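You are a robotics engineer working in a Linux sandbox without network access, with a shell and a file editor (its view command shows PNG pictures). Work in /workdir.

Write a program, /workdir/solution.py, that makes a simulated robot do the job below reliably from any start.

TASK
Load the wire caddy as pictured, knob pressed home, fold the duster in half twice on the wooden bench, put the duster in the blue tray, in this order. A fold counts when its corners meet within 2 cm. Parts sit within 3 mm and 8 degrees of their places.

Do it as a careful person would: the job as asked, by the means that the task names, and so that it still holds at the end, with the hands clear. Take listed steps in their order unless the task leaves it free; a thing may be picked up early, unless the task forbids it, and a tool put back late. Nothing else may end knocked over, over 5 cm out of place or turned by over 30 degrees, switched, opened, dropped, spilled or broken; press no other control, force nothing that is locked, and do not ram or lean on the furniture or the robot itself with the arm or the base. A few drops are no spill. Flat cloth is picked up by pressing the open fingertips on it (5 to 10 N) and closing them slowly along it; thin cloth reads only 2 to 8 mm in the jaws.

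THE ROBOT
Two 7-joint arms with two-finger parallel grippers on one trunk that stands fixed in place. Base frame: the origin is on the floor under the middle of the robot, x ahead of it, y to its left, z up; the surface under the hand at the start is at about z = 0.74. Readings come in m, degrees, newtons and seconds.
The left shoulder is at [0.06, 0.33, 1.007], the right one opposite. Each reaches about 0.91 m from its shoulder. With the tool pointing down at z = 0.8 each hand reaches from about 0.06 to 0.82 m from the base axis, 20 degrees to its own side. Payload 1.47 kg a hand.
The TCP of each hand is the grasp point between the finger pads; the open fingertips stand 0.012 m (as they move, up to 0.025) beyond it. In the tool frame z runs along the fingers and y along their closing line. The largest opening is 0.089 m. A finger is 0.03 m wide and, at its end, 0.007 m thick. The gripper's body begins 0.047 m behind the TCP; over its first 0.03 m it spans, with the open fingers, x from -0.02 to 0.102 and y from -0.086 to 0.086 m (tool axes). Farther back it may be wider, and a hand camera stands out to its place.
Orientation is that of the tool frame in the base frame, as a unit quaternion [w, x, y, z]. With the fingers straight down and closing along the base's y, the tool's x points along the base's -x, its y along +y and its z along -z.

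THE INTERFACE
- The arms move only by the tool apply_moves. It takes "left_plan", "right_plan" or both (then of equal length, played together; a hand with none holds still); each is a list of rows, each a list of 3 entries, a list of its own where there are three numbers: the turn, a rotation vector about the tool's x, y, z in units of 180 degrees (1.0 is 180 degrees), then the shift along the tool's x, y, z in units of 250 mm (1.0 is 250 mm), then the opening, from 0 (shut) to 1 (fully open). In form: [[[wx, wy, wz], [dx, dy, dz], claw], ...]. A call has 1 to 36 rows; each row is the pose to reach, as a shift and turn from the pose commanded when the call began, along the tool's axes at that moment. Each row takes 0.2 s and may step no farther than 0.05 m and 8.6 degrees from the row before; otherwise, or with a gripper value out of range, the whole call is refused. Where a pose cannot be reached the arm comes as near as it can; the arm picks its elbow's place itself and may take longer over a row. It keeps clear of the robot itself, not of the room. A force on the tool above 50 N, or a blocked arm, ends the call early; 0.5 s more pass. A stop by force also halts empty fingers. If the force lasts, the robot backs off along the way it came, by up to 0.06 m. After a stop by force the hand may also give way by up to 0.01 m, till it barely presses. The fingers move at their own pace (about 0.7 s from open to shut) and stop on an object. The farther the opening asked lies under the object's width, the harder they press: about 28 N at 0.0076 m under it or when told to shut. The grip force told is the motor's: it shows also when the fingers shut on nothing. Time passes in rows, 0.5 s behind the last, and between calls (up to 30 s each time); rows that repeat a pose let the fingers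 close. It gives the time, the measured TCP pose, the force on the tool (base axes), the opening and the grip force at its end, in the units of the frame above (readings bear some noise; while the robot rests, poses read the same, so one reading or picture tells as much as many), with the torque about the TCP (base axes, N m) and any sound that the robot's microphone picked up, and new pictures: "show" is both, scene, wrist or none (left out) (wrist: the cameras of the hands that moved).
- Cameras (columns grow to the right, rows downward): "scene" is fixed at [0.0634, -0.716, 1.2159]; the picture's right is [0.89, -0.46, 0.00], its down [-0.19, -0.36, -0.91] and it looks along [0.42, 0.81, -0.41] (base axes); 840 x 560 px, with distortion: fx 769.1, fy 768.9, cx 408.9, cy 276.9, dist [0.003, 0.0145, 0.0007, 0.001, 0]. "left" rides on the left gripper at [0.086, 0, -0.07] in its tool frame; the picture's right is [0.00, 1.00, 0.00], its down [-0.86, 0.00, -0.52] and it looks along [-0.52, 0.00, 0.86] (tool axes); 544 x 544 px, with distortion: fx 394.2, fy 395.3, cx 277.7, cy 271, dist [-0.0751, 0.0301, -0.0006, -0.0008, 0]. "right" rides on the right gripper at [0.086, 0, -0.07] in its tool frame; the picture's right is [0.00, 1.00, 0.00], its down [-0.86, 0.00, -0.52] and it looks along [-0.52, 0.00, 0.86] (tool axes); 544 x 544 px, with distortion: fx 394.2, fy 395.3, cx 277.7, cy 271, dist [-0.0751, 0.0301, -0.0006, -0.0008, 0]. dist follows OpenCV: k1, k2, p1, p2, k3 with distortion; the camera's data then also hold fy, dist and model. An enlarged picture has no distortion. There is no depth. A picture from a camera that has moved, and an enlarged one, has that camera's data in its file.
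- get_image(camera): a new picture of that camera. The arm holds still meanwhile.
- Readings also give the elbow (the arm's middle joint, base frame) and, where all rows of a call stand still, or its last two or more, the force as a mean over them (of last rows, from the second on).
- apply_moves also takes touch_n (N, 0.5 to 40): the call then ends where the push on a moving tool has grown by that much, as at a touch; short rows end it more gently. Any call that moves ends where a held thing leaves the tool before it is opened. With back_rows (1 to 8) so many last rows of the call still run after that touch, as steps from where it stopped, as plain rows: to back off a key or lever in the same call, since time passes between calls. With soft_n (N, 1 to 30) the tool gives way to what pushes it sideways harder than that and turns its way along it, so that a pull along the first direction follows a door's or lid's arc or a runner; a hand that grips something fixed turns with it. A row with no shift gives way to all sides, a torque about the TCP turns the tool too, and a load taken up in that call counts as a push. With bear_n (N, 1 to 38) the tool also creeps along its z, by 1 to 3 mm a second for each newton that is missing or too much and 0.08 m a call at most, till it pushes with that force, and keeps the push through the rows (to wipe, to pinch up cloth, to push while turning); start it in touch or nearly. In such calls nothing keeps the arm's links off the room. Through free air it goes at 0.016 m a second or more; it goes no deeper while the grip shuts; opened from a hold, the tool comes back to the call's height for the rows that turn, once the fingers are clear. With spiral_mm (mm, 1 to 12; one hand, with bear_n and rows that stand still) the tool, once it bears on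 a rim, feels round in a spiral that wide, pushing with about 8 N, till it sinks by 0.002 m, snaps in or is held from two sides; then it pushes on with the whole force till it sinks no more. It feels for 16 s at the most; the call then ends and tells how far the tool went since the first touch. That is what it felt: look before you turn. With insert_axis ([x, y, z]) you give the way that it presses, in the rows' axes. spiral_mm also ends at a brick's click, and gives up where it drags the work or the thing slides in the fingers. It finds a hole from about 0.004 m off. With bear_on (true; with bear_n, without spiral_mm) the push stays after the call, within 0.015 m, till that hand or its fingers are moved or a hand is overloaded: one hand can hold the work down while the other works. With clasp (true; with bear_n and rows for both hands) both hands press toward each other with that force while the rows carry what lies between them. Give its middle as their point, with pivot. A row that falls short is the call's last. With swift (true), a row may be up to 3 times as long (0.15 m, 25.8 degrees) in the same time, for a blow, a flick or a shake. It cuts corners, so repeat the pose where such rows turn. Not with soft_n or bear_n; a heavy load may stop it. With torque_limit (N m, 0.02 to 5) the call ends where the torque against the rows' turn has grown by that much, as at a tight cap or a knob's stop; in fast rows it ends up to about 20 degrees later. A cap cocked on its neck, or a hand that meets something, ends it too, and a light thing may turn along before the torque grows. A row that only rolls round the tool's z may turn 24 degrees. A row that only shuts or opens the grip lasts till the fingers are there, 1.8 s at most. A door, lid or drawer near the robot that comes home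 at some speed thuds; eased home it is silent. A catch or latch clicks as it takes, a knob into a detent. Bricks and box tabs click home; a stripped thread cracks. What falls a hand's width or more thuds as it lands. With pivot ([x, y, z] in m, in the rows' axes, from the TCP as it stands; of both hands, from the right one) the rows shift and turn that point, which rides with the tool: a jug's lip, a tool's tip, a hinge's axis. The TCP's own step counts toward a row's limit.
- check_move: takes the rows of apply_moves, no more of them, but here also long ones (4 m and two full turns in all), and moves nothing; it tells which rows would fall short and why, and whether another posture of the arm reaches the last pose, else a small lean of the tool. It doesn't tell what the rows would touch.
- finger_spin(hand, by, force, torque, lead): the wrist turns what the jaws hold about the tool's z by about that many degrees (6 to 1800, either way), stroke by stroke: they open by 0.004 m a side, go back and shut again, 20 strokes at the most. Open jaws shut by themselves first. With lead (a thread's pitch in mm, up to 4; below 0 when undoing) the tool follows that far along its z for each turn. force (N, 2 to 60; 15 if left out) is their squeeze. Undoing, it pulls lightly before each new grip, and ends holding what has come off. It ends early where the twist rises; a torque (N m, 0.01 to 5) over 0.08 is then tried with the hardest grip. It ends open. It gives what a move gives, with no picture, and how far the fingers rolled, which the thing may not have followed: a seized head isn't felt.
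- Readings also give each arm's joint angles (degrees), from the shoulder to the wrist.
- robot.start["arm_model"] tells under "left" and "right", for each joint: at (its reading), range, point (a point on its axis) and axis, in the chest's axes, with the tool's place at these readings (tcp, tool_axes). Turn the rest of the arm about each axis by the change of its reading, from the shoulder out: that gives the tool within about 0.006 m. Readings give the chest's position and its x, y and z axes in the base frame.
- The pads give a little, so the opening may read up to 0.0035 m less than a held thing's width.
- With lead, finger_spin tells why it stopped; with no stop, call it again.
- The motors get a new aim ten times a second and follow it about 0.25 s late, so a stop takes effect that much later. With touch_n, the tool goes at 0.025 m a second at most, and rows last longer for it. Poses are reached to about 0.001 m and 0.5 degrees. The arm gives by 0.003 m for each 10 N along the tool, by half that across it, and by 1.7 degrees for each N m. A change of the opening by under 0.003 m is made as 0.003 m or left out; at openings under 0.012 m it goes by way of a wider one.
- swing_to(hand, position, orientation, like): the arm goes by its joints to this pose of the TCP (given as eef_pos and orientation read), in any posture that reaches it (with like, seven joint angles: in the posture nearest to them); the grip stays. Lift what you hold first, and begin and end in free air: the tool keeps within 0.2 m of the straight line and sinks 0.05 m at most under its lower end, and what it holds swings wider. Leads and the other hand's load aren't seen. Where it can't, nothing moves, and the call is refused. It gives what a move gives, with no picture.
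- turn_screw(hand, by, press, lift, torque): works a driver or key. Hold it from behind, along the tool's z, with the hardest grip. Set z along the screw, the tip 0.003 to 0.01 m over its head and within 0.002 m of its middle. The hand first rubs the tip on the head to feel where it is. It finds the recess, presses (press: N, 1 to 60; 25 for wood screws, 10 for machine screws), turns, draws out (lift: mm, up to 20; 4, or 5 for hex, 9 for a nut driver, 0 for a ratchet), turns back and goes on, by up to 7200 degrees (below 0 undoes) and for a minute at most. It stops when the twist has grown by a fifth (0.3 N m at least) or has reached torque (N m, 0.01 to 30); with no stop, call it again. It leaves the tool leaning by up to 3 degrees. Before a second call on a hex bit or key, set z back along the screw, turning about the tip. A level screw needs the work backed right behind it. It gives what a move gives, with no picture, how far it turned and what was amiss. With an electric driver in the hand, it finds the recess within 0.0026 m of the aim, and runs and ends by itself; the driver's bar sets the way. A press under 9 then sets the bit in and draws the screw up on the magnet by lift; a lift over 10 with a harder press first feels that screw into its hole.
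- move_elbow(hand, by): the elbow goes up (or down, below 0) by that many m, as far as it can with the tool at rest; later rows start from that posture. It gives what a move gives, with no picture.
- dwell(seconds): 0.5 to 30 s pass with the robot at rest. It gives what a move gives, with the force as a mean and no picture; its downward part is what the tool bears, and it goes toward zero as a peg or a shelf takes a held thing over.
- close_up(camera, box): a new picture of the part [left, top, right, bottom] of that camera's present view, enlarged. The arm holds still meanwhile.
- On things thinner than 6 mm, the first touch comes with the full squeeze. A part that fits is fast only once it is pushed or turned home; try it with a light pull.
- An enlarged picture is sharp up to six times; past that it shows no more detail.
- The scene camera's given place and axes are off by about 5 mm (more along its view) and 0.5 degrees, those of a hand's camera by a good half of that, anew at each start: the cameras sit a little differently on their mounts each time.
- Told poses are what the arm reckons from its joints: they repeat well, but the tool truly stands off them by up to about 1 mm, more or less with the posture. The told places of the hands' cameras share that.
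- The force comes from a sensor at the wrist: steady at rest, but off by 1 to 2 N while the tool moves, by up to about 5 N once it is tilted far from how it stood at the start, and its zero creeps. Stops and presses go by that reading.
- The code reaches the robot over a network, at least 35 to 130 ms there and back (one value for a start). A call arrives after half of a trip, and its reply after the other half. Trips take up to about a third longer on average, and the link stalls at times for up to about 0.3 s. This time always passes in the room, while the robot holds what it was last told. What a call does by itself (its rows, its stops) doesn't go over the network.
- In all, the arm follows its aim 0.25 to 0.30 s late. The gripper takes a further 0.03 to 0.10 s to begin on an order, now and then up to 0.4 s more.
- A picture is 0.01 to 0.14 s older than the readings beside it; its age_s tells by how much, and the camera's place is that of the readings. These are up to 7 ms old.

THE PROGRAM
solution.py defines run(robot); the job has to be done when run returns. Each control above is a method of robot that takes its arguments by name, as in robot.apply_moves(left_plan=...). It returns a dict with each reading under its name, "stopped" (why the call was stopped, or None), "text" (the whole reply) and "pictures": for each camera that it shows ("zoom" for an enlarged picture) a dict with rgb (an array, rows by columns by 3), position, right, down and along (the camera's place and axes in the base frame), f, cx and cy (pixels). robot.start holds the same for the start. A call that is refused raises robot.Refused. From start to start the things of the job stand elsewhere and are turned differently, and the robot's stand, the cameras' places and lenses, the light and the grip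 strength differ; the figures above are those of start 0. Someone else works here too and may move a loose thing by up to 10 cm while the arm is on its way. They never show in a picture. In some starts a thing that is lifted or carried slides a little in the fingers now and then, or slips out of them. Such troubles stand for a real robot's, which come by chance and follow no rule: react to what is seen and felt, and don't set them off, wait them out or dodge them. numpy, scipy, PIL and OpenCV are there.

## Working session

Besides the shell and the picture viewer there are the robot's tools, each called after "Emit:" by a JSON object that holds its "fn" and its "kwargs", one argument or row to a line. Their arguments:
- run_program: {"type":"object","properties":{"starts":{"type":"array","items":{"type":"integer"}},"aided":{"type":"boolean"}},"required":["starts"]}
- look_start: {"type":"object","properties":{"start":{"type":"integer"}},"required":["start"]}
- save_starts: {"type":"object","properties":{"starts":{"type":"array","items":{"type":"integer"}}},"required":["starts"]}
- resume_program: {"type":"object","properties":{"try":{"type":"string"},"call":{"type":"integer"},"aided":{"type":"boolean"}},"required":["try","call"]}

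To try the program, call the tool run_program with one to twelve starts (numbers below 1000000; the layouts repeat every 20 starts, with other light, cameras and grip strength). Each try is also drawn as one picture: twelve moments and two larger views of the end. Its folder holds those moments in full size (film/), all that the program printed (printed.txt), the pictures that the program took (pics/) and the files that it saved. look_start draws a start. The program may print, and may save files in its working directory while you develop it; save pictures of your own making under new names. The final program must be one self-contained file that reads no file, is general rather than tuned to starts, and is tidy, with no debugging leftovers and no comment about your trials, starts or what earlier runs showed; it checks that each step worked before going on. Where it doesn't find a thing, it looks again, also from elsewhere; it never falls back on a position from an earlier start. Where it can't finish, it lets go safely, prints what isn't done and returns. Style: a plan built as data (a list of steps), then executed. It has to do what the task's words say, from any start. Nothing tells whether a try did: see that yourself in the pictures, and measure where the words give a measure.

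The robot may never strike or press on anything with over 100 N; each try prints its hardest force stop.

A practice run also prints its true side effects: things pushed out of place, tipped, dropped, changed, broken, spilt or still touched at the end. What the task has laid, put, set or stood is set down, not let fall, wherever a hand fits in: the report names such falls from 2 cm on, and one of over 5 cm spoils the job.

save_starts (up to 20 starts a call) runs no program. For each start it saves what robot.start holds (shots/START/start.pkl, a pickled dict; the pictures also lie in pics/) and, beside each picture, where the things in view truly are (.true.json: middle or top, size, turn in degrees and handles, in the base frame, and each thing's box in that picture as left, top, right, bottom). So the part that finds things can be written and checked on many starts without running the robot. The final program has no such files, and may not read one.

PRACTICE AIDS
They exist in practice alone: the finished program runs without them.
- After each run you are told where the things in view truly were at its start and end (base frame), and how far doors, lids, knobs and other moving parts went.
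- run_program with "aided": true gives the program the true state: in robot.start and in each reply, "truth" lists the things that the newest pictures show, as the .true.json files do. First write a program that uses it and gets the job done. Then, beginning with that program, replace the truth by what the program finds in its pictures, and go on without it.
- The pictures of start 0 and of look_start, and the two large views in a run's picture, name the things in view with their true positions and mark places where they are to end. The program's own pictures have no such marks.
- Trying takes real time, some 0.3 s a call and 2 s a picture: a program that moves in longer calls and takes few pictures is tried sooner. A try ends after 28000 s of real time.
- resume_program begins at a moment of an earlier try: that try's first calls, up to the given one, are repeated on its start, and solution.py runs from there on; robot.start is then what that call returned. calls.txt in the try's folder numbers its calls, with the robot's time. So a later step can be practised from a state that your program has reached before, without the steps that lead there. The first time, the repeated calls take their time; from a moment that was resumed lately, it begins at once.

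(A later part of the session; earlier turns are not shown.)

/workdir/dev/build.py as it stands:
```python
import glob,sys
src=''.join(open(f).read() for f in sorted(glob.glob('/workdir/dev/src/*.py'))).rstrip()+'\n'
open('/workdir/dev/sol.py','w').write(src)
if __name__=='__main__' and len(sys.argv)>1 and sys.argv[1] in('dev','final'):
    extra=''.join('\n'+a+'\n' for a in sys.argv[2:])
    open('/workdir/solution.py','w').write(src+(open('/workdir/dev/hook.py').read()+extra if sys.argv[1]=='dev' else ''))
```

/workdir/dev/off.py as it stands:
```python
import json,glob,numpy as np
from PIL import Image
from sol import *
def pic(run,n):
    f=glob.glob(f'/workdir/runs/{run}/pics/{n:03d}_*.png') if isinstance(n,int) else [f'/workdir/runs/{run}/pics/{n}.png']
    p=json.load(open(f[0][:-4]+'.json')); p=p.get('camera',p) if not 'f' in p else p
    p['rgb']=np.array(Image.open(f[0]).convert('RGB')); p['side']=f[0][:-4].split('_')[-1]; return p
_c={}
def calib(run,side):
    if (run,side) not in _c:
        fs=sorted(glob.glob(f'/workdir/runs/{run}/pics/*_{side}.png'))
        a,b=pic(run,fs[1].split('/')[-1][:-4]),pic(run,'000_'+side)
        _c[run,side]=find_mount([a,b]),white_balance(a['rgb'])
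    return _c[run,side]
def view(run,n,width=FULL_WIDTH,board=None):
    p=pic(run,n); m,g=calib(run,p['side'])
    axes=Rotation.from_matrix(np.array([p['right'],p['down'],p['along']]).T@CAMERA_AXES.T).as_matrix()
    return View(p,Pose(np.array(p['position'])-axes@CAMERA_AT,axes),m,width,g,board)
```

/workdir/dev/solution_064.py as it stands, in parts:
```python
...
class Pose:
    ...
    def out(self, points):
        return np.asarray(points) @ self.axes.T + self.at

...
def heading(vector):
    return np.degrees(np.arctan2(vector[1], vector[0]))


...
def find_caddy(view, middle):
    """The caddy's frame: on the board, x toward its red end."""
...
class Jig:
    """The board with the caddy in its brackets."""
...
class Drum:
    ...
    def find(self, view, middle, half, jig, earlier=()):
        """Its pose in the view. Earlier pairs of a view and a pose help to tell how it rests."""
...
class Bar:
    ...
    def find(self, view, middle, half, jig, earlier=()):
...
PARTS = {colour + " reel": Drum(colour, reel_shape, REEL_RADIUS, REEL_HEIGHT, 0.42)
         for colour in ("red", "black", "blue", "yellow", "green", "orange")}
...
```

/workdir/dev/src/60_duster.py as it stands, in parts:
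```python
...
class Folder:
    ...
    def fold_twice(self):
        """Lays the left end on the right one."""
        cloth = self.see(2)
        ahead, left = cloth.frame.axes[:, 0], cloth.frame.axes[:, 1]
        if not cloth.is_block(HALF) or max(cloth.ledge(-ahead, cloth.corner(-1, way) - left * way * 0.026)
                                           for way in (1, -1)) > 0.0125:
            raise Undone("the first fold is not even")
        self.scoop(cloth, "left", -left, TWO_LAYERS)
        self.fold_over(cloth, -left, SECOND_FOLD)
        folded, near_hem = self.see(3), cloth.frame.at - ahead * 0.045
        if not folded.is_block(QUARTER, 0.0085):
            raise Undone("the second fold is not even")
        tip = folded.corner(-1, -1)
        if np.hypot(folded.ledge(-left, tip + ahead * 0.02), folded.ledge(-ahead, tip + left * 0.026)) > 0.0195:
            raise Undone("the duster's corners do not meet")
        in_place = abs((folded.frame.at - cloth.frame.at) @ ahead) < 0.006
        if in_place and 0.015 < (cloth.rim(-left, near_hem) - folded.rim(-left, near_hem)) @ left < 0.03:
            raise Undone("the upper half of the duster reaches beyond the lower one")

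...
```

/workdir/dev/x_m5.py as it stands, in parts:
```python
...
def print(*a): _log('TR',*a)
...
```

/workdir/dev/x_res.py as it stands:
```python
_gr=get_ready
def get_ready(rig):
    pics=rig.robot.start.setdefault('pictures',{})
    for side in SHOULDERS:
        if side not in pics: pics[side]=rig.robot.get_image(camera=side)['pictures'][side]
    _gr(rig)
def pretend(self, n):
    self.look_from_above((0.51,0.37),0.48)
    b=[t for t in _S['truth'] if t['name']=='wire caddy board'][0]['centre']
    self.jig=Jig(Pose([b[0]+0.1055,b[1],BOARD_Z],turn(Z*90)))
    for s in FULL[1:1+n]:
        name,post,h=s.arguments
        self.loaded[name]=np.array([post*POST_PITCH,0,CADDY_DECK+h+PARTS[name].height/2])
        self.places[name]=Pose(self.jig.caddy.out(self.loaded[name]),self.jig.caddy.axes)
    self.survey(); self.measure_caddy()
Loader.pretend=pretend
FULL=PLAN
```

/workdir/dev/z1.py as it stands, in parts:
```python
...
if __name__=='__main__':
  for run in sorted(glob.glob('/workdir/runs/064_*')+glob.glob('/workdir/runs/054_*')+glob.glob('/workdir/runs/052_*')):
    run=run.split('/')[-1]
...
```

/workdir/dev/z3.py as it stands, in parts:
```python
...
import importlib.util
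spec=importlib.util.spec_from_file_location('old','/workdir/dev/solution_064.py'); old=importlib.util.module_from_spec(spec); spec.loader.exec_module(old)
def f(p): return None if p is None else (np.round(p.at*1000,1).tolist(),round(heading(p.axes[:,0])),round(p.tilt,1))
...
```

```bash
cd /workdir/dev; sed -i 's/tip + left \* 0.026)) > 0.0195:/tip + left * 0.026)) > 0.019:/' src/60_duster.py; python3 build.py; cat > z4.py <<'E'
import sys,glob,time,re
from off import *
import importlib.util
from multiprocessing import Pool
spec=importlib.util.spec_from_file_location('old','/workdir/dev/solution_064.py'); old=importlib.util.module_from_spec(spec); spec.loader.exec_module(old)
def f(p): return None if p is None else (np.round(p.at*1000,1).tolist(),round(heading(p.axes[:,0])),round(float(p.tilt),1))
def job(run):
    fs=sorted(glob.glob(f'/workdir/runs/{run}/pics/*_left.png'))
    v=view(run,fs[2].split('/')[-1][:-4]); c=find_caddy(v,np.array([0.51,0.37]))
    if c is None: return run,'no caddy'
    jig=Jig(c); out=[]; same=0
    for g in fs[2:34]:
        n=g.split('/')[-1][:-4]; v=view(run,n,board=jig.board)
        a=PARTS['top bar'].find(v,jig.board.at,0.36,jig); b=old.PARTS['top bar'].find(v,jig.board.at,0.36,jig)
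        if f(a)!=f(b): out.append((n,f(a),f(b)))
        else: same+=1
    return run,same,out
if __name__=='__main__':
    runs=[r.split('/')[-1] for r in sorted(glob.glob('/workdir/runs/064_*'))]
    with Pool(4) as p:
        for r in p.imap(job,runs):
            print(r[:2])
            for o in (r[2] if len(r)>2 else []): print('   ',o)
E
nproc; time python3 z4.py 2>&1 | cut -c1-150
```

```text
2
('064_start448', 30)
    ('144_left', ([594.0, 444.9, 818.1], 90, 0.1), None)
    ('168_left', ([594.1, 511.4, 824.7], 90, 0.1), None)
('064_start449', 30)
    ('145_left', ([595.3, 295.0, 818.0], 90, 0.1), None)
    ('154_left', ([595.1, 361.8, 824.5], 90, 0.2), None)
('064_start450', 31)
    ('177_left', ([545.0, 395.7, 817.8], 90, 0.1), None)
('064_start451', 32)
('064_start452', 30)
    ('133_left', ([644.9, 395.8, 818.4], 90, 0.1), None)
    ('170_left', ([645.2, 462.5, 825.5], 90, 0.1), None)
('064_start453', 30)
    ('135_left', ([595.5, 393.4, 818.1], 90, 0.5), None)
    ('144_left', ([596.1, 460.0, 819.5], 90, 0.6), None)
('064_start454', 30)
    ('135_left', ([594.3, 345.7, 817.8], 90, 0.3), None)
    ('187_left', ([595.1, 412.3, 824.8], 89, 0.3), None)
('064_start455', 31)
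    ('167_left', ([543.2, 297.3, 816.3], 90, 0.1), None)
('064_start456', 30)
    ('132_left', ([544.8, 296.9, 817.9], 90, 0.1), None)
    ('141_left', ([544.6, 363.5, 824.7], 90, 0.5), None)
('064_start457', 32)
('064_start458', 26)
    ('146_left', ([595.9, 396.2, 818.4], 90, 0.0), None)
    ('148_left', ([594.5, 396.9, 818.8], 90, 0.2), ([616.5, 374.2, 760.3], 90, 1.0))
    ('153_left', ([595.6, 396.0, 818.4], 90, 0.1), None)
    ('155_left', ([595.2, 396.7, 818.6], 90, 0.0), ([616.3, 375.4, 761.5], 89, 1.1))
    ('159_left', ([595.7, 396.2, 818.3], 90, 0.0), None)
    ('162_left', ([595.6, 396.9, 818.3], 90, 0.2), ([616.1, 376.9, 762.9], 89, 1.5))
('064_start459', 30)
    ('133_left', ([644.1, 445.0, 818.4], 90, 0.2), None)
    ('183_left', ([644.0, 511.4, 824.9], 90, 0.2), None)
real	5m37.933s
user	10m10.189s
sys	0m44.635s
```

```bash
cd /workdir/dev; python3 build.py dev "$(cat x_res.py)" "def _u(self): self.unsure=True
Loader.doubt=_u
PLAN=[Step('pretend','loader','pretend',(6,),2),FULL[7],Step('doubt','loader','doubt',(),1)]+FULL[7:10]"
```

```text
(no output)
```

Emit:
{"fn": "resume_program", "kwargs": {
  "try": "064_start458",
  "call": 118,
  "aided": true
}}

```text
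start 458: the program ran to its end; ended at 217 s after 22 calls; force stops 0; side effects: none; picture: runs/065_start458/film.png
truly, at the start (base frame, m): wire reel middle [0.458, 0.479, 0.763], turned -90.0 degrees; wire reel middle [0.456, 0.291, 0.763], turned -94.0 degrees; wire reel middle [0.378, 0.479, 0.763], turned -90.0 degrees; wire reel middle [0.458, 0.395, 0.763], turned -90.0 degrees; wire reel middle [0.347, 0.319, 0.763], turned 169.0 degrees; wire reel middle [0.341, 0.406, 0.763], turned 24.0 degrees; top bar middle [0.519, 0.417, 0.758], turned -90.0 degrees; knob middle [0.508, 0.306, 0.759], turned -46.0 degrees; duster middle [0.51, 0.101, 0.758], its own corners [[0.45, 0.115, 0.743], [0.492, 0.033, 0.743], [0.603, 0.019, 0.743], [0.531, 0.25, 0.746]], 44% lying open; wooden bench top [0.695, 0.115, 0.74], turned -90.0 degrees; blue tray top [0.437, -0.26, 0.744], turned -81.0 degrees; wire caddy board middle [0.49, 0.395, 0.748], turned -90.0 degrees; wire caddy middle [0.595, 0.395, 0.793], turned -90.0 degrees; red plug middle [0.569, 0.576, 0.746], turned -1.0 degrees; red plug middle [0.611, 0.576, 0.746], turned -179.0 degrees; black plug middle [0.644, 0.576, 0.746], turned -1.0 degrees
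truly, at the end (base frame, m): wire reel middle [0.595, 0.462, 0.775], turned -90.0 degrees; wire reel middle [0.595, 0.396, 0.775], turned -64.0 degrees; wire reel middle [0.595, 0.329, 0.775], turned -90.0 degrees; wire reel middle [0.595, 0.461, 0.799], turned -47.0 degrees; wire reel middle [0.595, 0.395, 0.799], turned 168.0 degrees; wire reel middle [0.595, 0.331, 0.799], turned 19.0 degrees; top bar middle [0.595, 0.396, 0.818], turned -90.0 degrees; knob middle [0.508, 0.306, 0.759], turned -46.0 degrees; duster middle [0.51, 0.101, 0.758], its own corners [[0.45, 0.115, 0.743], [0.492, 0.033, 0.743], [0.603, 0.019, 0.743], [0.531, 0.25, 0.746]], 44% lying open; wooden bench top [0.695, 0.115, 0.74], turned -90.0 degrees; blue tray top [0.437, -0.26, 0.744], turned -81.0 degrees; wire caddy middle [0.595, 0.396, 0.793], turned -90.0 degrees; wire caddy board middle [0.49, 0.395, 0.748], turned -90.0 degrees; red lead middle [0.59, 0.658, 0.743]; black lead middle [0.665, 0.658, 0.743]; wire caddy leaflet middle [0.768, 0.119, 0.873], turned -92.0 degrees
Stopped, because the caddy is not where it was seen. Not done: pretend; top bar over the posts; doubt; top bar over the posts; knob on the middle post; knob pressed home.
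```

```bash
cd /workdir; cut -c1-200 runs/065_start458/log.txt | head -40
```

```text
 195.2    SWING r <534.7 -330.1 1127.8 y-180 l0.0,-23.1> F[-0.4, -0.1, -0.1] w88.8 J20,-19,-17,117,-8,58  
 195.2 find_mount -> (83.7 2.7 -66.0 h90.0 l-0.0,-31.1)
 196.9    SWING l <509.6 384.8 1127.6 y-90 l23.1,-0.0> F[-0.8, -0.6, 0.1] w25.6 J-9,-4,13,98,-21,88  
 196.9 find_mount -> (91.0 4.0 -73.0 h89.9 l0.1,-31.1)
 196.9 === STEP pretend real 333
 198.6    mv l <510.1 384.1 1128.0 y-90 l23.2,0.0> F[-0.5, -0.7, 0.5] w88.8 J-9,-4,13,98,-22,88  
 199.7    mv l <470.1 401.6 1068.0 y-90 l23.2,-0.0> F[-0.6, -0.8, 0.7] w88.8 J-10,-13,11,117,-21,77  
 199.7 find white V6 (600.1 399.1 820.7 h89.9 l-0.0,-0.1) err [5.1 3.1 2.7] tilt 0 r0.89
 199.7 find purple V6 (512.7 307.2 759.4 h-0.4 l-0.9,0.1) err [4.7 1.2 0.4] tilt 0 r0.67
 202.9    mv l <596.2 395.3 871.0 y-90 l0.0,0.3> F[0.0, -0.2, 0.1] w88.8 J-13,19,7,108,-3,52  
 205.4    fg l <596.0 395.6 871.3 y-90 l0.0,0.2> F[0.0, 0.0, 0.0] w88.8 J-13,19,7,108,-3,52  
 206.6    mv l <595.8 395.5 901.6 y-90 l0.0,0.2> F[-0.1, -0.1, 0.0] w88.8 J-13,17,7,106,-2,56  
 206.6 !! FAILED Setback('the caddy is not where it was seen')
 206.6 === STEP pretend real 353
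 209.1    mv l <510.4 384.0 1126.7 y-90 l23.3,0.0> F[-0.5, -0.7, 0.4] w88.8 J-5,-4,10,98,-22,88  
 210.2    mv l <470.1 401.6 1067.8 y-90 l23.3,-0.1> F[-0.6, -1.0, 0.7] w88.8 J-6,-13,8,117,-21,77  
 210.2 find white V9 (600.6 399.1 820.4 h89.9 l0.1,-0.2) err [5.6 3.1 2.4] tilt 0 r0.88
 210.2 find purple V9 (513.4 306.0 762.9 h-0.8 l-16.8,-5.3) err [5.4 0.  3.9] tilt 0 r0.76
 213.9    mv l <596.0 394.3 870.8 y-90 l0.2,-0.0> F[0.2, 0.1, 0.0] w88.8 J-13,19,7,108,-3,52  
 216.1    fg l <595.8 394.2 870.8 y-90 l0.2,-0.0> F[0.1, 0.2, 0.0] w88.8 J-13,19,7,108,-3,52  
 217.2    mv l <595.8 394.2 901.4 y-90 l0.2,-0.0> F[0.3, 0.0, -0.2] w88.8 J-13,16,7,106,-2,56  
 217.2 !! FAILED Setback('the caddy is not where it was seen')
 217.2 === END real 373
```

Emit:
{"fn": "resume_program", "kwargs": {
  "try": "064_start458",
  "call": 120,
  "aided": true
}}

```text
start 458: the program ran to its end; ended at 285 s after 61 calls; force stops 0; side effects: none; picture: runs/066_start458/film.png
truly, at the start (base frame, m): wire reel middle [0.458, 0.479, 0.763], turned -90.0 degrees; wire reel middle [0.456, 0.291, 0.763], turned -94.0 degrees; wire reel middle [0.378, 0.479, 0.763], turned -90.0 degrees; wire reel middle [0.458, 0.395, 0.763], turned -90.0 degrees; wire reel middle [0.347, 0.319, 0.763], turned 169.0 degrees; wire reel middle [0.341, 0.406, 0.763], turned 24.0 degrees; top bar middle [0.519, 0.417, 0.758], turned -90.0 degrees; knob middle [0.508, 0.306, 0.759], turned -46.0 degrees; duster middle [0.51, 0.101, 0.758], its own corners [[0.45, 0.115, 0.743], [0.492, 0.033, 0.743], [0.603, 0.019, 0.743], [0.531, 0.25, 0.746]], 44% lying open; wooden bench top [0.695, 0.115, 0.74], turned -90.0 degrees; blue tray top [0.437, -0.26, 0.744], turned -81.0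 degrees; wire caddy board middle [0.49, 0.395, 0.748], turned -90.0 degrees; wire caddy middle [0.595, 0.395, 0.793], turned -90.0 degrees; red plug middle [0.569, 0.576, 0.746], turned -1.0 degrees; red plug middle [0.611, 0.576, 0.746], turned -179.0 degrees; black plug middle [0.644, 0.576, 0.746], turned -1.0 degrees
truly, at the end (base frame, m): wire reel middle [0.596, 0.462, 0.775], turned -90.0 degrees; wire reel middle [0.596, 0.396, 0.775], turned -64.0 degrees; wire reel middle [0.596, 0.329, 0.775], turned -90.0 degrees; wire reel middle [0.595, 0.461, 0.799], turned -47.0 degrees; wire reel middle [0.596, 0.395, 0.799], turned 168.0 degrees; wire reel middle [0.596, 0.33, 0.799], turned 19.0 degrees; top bar middle [0.596, 0.395, 0.818], turned -90.0 degrees; knob middle [0.596, 0.396, 0.834], turned -20.0 degrees; duster middle [0.51, 0.101, 0.758], its own corners [[0.45, 0.115, 0.743], [0.492, 0.033, 0.743], [0.603, 0.019, 0.743], [0.531, 0.25, 0.746]], 44% lying open; wooden bench top [0.695, 0.115, 0.74], turned -90.0 degrees; blue tray top [0.437, -0.26, 0.744], turned -81.0 degrees; wire caddy middle [0.596, 0.396, 0.793], turned -90.0 degrees; wire caddy board middle [0.49, 0.395, 0.748], turned -90.0 degrees; red lead middle [0.59, 0.658, 0.743]; black lead middle [0.665, 0.658, 0.743]; wire caddy leaflet middle [0.768, 0.119, 0.873], turned -92.0 degrees
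The caddy is loaded, and the duster lies folded in the tray.
```

```bash
cd /workdir; cut -c1-170 runs/066_start458/log.txt | head -90
```

```text
 196.7    SWING r <534.6 -330.1 1127.6 y-180 l0.0,-23.1> F[-0.4, 0.0, -0.2] w88.8 J20,-19,-17,117,-8,58  
 196.7 find_mount -> (83.8 2.7 -66.0 h90.0 l-0.0,-31.2)
 199.3    SWING l <510.0 385.2 1126.8 y-90 l23.2,-0.0> F[-0.6, -0.8, 0.1] w88.8 J-5,-4,9,98,-22,88  
 199.3 find_mount -> (87.0 -1.5 -68.5 h90.0 l-0.0,-31.1)
 199.3 === STEP pretend real 14
 200.5    mv l <510.0 384.0 1128.1 y-90 l23.2,-0.0> F[-0.5, -0.6, 0.5] w88.8 J-5,-4,10,98,-22,88  
 202.6    mv l <471.3 400.8 1068.9 y-90 l23.3,0.1> F[-0.7, -0.4, 0.4] w88.8 J-11,-13,12,116,-20,77  
 202.6 find white V5 (594.4 396.9 818.1 h89.7 l-0.2,-0.0) err [-0.6  0.9  0.1] tilt 0 r0.88
 202.6 find purple V5 (507.2 307.2 759.3 h-0.6 l-0.9,-0.0) err [-0.8  1.2  0.3] tilt 0 r0.67
 206.2    mv l <595.1 395.9 870.3 y-90 l-0.2,0.2> F[0.3, 0.3, 0.1] w88.8 J-15,19,8,108,-3,52  
 206.2 caddy (595.5 395.0 751.0 h90.0 l0.0,0.0) [[0.595 0.396 0.793]]
 206.2 === STEP top bar over the posts real 31
 206.2 best_grip top bar -> <594.4 396.9 842.1 y-90 l0.0,0.0>
 208.0    mv l <594.3 396.6 897.1 y-90 l0.3,-0.2> F[-0.1, 0.3, -0.4] w88.8 J-15,16,8,107,-3,55  
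 208.0 find white V7 (594.9 396.4 818.2 h89.7 l-0.0,0.0) err [-0.1  0.4  0.2] tilt 0 r0.90
 208.0 best_grip top bar -> <594.9 396.4 842.2 y-90 l0.0,0.0>
 211.1    mv l <594.8 396.4 864.8 y-90 l-0.2,-0.1> F[0.0, -0.1, 0.2] w36.0 J-14,19,8,109,-3,51  
 212.6    mv l <595.3 396.2 841.7 y-91 l0.2,-0.0> F[0.4, 0.4, -0.1] w36.0 J-14,21,7,110,-4,48 {'touch_n': 5} 
 214.6    fg l <595.0 395.6 842.5 y-90 l0.2,-0.0> F[0.0, 0.2, -0.1] w22.0 J-14,21,7,110,-4,48  
 215.7    mv l <594.8 395.6 889.3 y-91 l0.1,0.1> F[0.2, 0.0, -0.4] w22.0 J-14,17,8,107,-3,54  
 215.7 take top bar -> <0.7 -0.0 24.3 y180 l0.0,-0.2>
 216.5    mv l <596.1 394.2 889.5 y-90 l0.2,-0.0> F[0.2, 0.0, 0.0] w22.0 J-14,17,7,107,-3,54  
 216.5 measure_hold top bar -> <0.7 -0.0 24.2 y180 l0.3,0.0>
 220.2    mv l <595.3 394.5 873.2 y-90 l-0.0,-0.3> F[0.4, 0.1, 0.2] w22.0 J-14,18,7,109,-3,51  
 222.4    mv l <595.2 395.1 842.5 y-90 l-0.0,-0.3> F[0.4, 0.2, 0.5] w22.0 J-13,21,7,110,-3,47 {'touch_n': 7} stopped in row 7 (left hand): the force on the tool changed b
 222.4 lower_onto top bar -> True
 223.8    fg l <595.0 395.0 842.3 y-90 l-0.0,-0.3> F[0.3, -0.1, 0.0] w35.6 J-13,21,7,110,-3,47  
 224.9    mv l <594.6 394.6 889.6 y-90 l-0.0,-0.3> F[-0.3, 0.0, 0.0] w35.6 J-13,17,7,108,-2,54  
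 224.9 put_on top bar -> True
 226.2    mv l <595.2 394.7 890.5 y-90 l0.0,-0.2> F[0.2, 0.0, 0.0] w88.4 J-13,17,7,107,-2,54  
 226.2 rise_over top bar -> 4.063e-06
 226.2 load top bar -> None
 226.2 === STEP doubt real 90
 226.2 === STEP top bar over the posts real 90
 227.5    mv l <596.1 395.8 870.8 y-90 l0.0,0.2> F[0.3, 0.0, 0.1] w88.4 J-13,19,7,108,-2,52  
 227.5 caddy (595.5 395.0 751.0 h90.0 l0.0,0.0) [[0.595 0.395 0.793]]
 229.8    mv l <595.7 394.4 889.8 y-90 l0.0,0.0> F[0.3, 0.0, -0.3] w88.4 J-13,17,7,107,-2,55  
 229.8 rise_over top bar -> 9.052e-05
 229.8 load top bar -> None
 229.8 === STEP knob on the middle post real 100
 229.8 best_grip knob -> <507.2 307.2 779.3 y-90 l0.0,0.0>
 231.8    mv l <507.0 306.9 834.7 y-90 l0.0,0.2> F[0.3, 0.0, 0.1] w88.4 J-7,7,10,131,-2,40  
 231.8 find purple V12 (508.4 313.3 760.4 h1.2 l0.1,-0.3) err [-0.6 -5.7  0.4] tilt 0 r0.70
 231.8 best_grip knob -> <508.4 313.3 780.4 y-90 l0.0,0.0>
 234.4    mv l <508.4 313.3 805.4 y-90 l0.0,0.0> F[0.4, 0.4, 0.0] w34.4 J-7,11,9,132,-3,36  
 236.0    mv l <508.4 313.1 780.6 y-90 l0.0,0.0> F[0.1, 0.0, 0.0] w34.4 J-7,15,9,133,-4,32 {'touch_n': 5} 
 237.7    fg l <508.3 313.1 780.6 y-90 l0.0,0.0> F[0.1, 0.1, 0.1] w8.8 J-7,15,9,133,-4,32  
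 237.7 !! take SETBACK the fingers did not close on the knob
 239.3    fg l <508.3 313.1 780.6 y-90 l0.0,0.0> F[0.1, 0.2, 0.0] w23.2 J-7,15,9,133,-4,32  
 241.0    mv l <508.3 313.6 890.4 y-90 l0.0,-0.3> F[0.4, 0.1, -0.2] w23.2 J-7,1,9,128,0,49  
 241.0 !! FAILED Setback('the fingers did not close on the knob')
 241.0 === STEP knob on the middle post real 116
 242.5    mv l <595.5 395.2 870.3 y-90 l0.1,0.2> F[0.1, 0.1, -0.2] w88.8 J-11,19,5,108,-2,52  
 242.5 caddy (595.5 395.0 751.0 h90.0 l0.0,0.0) [[0.595 0.395 0.793]]
 244.9    mv l <595.8 394.9 890.2 y-90 l0.1,0.2> F[0.3, 0.0, -0.1] w88.8 J-11,17,5,107,-2,55  
 244.9 rise_over knob -> inf
 247.0    mv l <468.8 401.4 1066.8 y-90 l22.9,-0.2> F[-0.5, -0.7, 0.1] w88.8 J-9,-13,10,117,-20,77  
 247.0 find purple V15 (510.9 368.0 759.4 h-0.7 l-1.4,-0.5) err [-1.1  1.   0.4] tilt 0 r0.74
 247.0 best_grip knob -> <510.9 368.0 779.4 y-90 l0.0,0.0>
 250.1    mv l <511.6 368.5 835.4 y-90 l0.3,-0.2> F[0.2, 0.3, 0.4] w88.8 J-10,8,5,130,-1,40  
 250.1 find purple V16 (511.8 367.5 759.6 h-1.6 l-0.2,0.6) err [-0.2  0.5  0.6] tilt 0 r0.71
 250.1 best_grip knob -> <511.8 367.5 779.6 y-90 l0.0,0.0>
 252.1    mv l <511.6 367.7 804.2 y-90 l-0.1,0.2> F[0.6, 0.3, 0.0] w33.5 J-10,12,5,131,-1,36  
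 253.7    mv l <511.4 367.6 779.3 y-90 l-0.2,-0.2> F[0.1, 0.1, 0.1] w33.5 J-9,15,4,132,-2,31 {'touch_n': 5} 
 255.8    fg l <511.5 367.5 779.3 y-90 l-0.2,-0.2> F[0.2, 0.2, 0.1] w19.6 J-9,15,4,132,-2,31  
 257.6    mv l <511.5 367.4 890.7 y-90 l-0.2,-0.2> F[0.0, 0.3, 0.1] w19.6 J-9,2,4,127,0,49  
 257.6 take knob -> <0.1 0.0 19.7 y-88 l0.7,-0.0>
 259.5    mv l <594.6 395.5 885.7 y-90 l-0.2,-0.5> F[0.1, 0.2, -0.1] w19.6 J-10,17,3,108,-1,53  
 259.5 measure_hold knob -> <-1.2 0.1 25.6 y-88 l0.2,1.6>
 272.0    mv l <595.3 396.7 875.8 y-90 l-1.1,-0.4> F[0.1, 0.3, 0.0] w19.6 J-10,18,3,108,0,52  
 273.7    mv l <595.1 396.5 859.4 y-90 l-1.1,-0.3> F[-0.2, 0.0, 0.9] w19.6 J-10,19,3,109,0,50 {'touch_n': 7} stopped in row 4 (left hand): the force on the tool changed b
 273.7 lower_onto knob -> True
 276.1    fg l <595.0 396.6 859.2 y-90 l-1.4,-0.2> F[0.2, 0.2, -0.1] w34.4 J-10,20,3,109,0,50  
 277.2    mv l <594.5 397.2 890.4 y-90 l-1.4,-0.2> F[0.2, 0.0, 0.0] w34.4 J-10,17,3,107,0,54  
 277.2 put_on knob -> True
 278.5    mv l <595.7 395.0 889.8 y-90 l-0.1,-0.2> F[0.0, 0.2, 0.0] w88.8 J-9,17,3,107,-1,54  
 278.5 rise_over knob -> 0.001694
 278.5 load knob -> None
 278.5 === STEP knob pressed home real 213
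 280.0    mv l <595.5 395.4 886.0 y-90 l0.0,0.2> F[0.4, -0.1, 0.0] w0.0 J-9,18,2,107,-1,54  
 283.2    mv l <597.4 395.2 866.4 y-90 l0.1,-0.2> F[-10.3, -0.2, 26.0] w0.0 J-9,19,2,108,-1,51 {'touch_n': 34}  heard:snap
 283.2      OFF left <595.5 395.0 850.2 y-90 l0.0,0.0> [-9.3 19.9 2.7 108.6 -1.3 51.3 84] 
 284.3    mv l <593.5 394.1 886.1 y-90 l0.0,0.2> F[0.1, 0.1, -0.2] w0.0 J-9,17,2,108,-1,54  
 284.3      OFF left <595.5 395.0 902.2 y-90 l0.0,0.0> [-9.2 17.6 2.6 108.2 -1 54.3 83.8] 
 285.3    mv l <595.8 395.3 890.1 y-90 l0.0,0.0> F[0.2, 0.2, -0.1] w88.8 J-9,17,2,107,0,55  
 285.3 rise_over knob -> 0.001166
 285.3 press_knob 0 -> None
 285.3 === END real 235
```

```bash
cd /workdir/dev; python3 build.py final; awk 'length>120' ../solution.py; grep -c "DEV HOOK" ../solution.py; python3 -m pyflakes ../solution.py 2>&1 | head; md5sum ../solution.py; cp ../solution.py solution_067.py; cp -r src src_067
```

```text
0
python3.13: No module named pyflakes
56ca45ddaed5e14c8f68377d2d93d78b  ../solution.py
```

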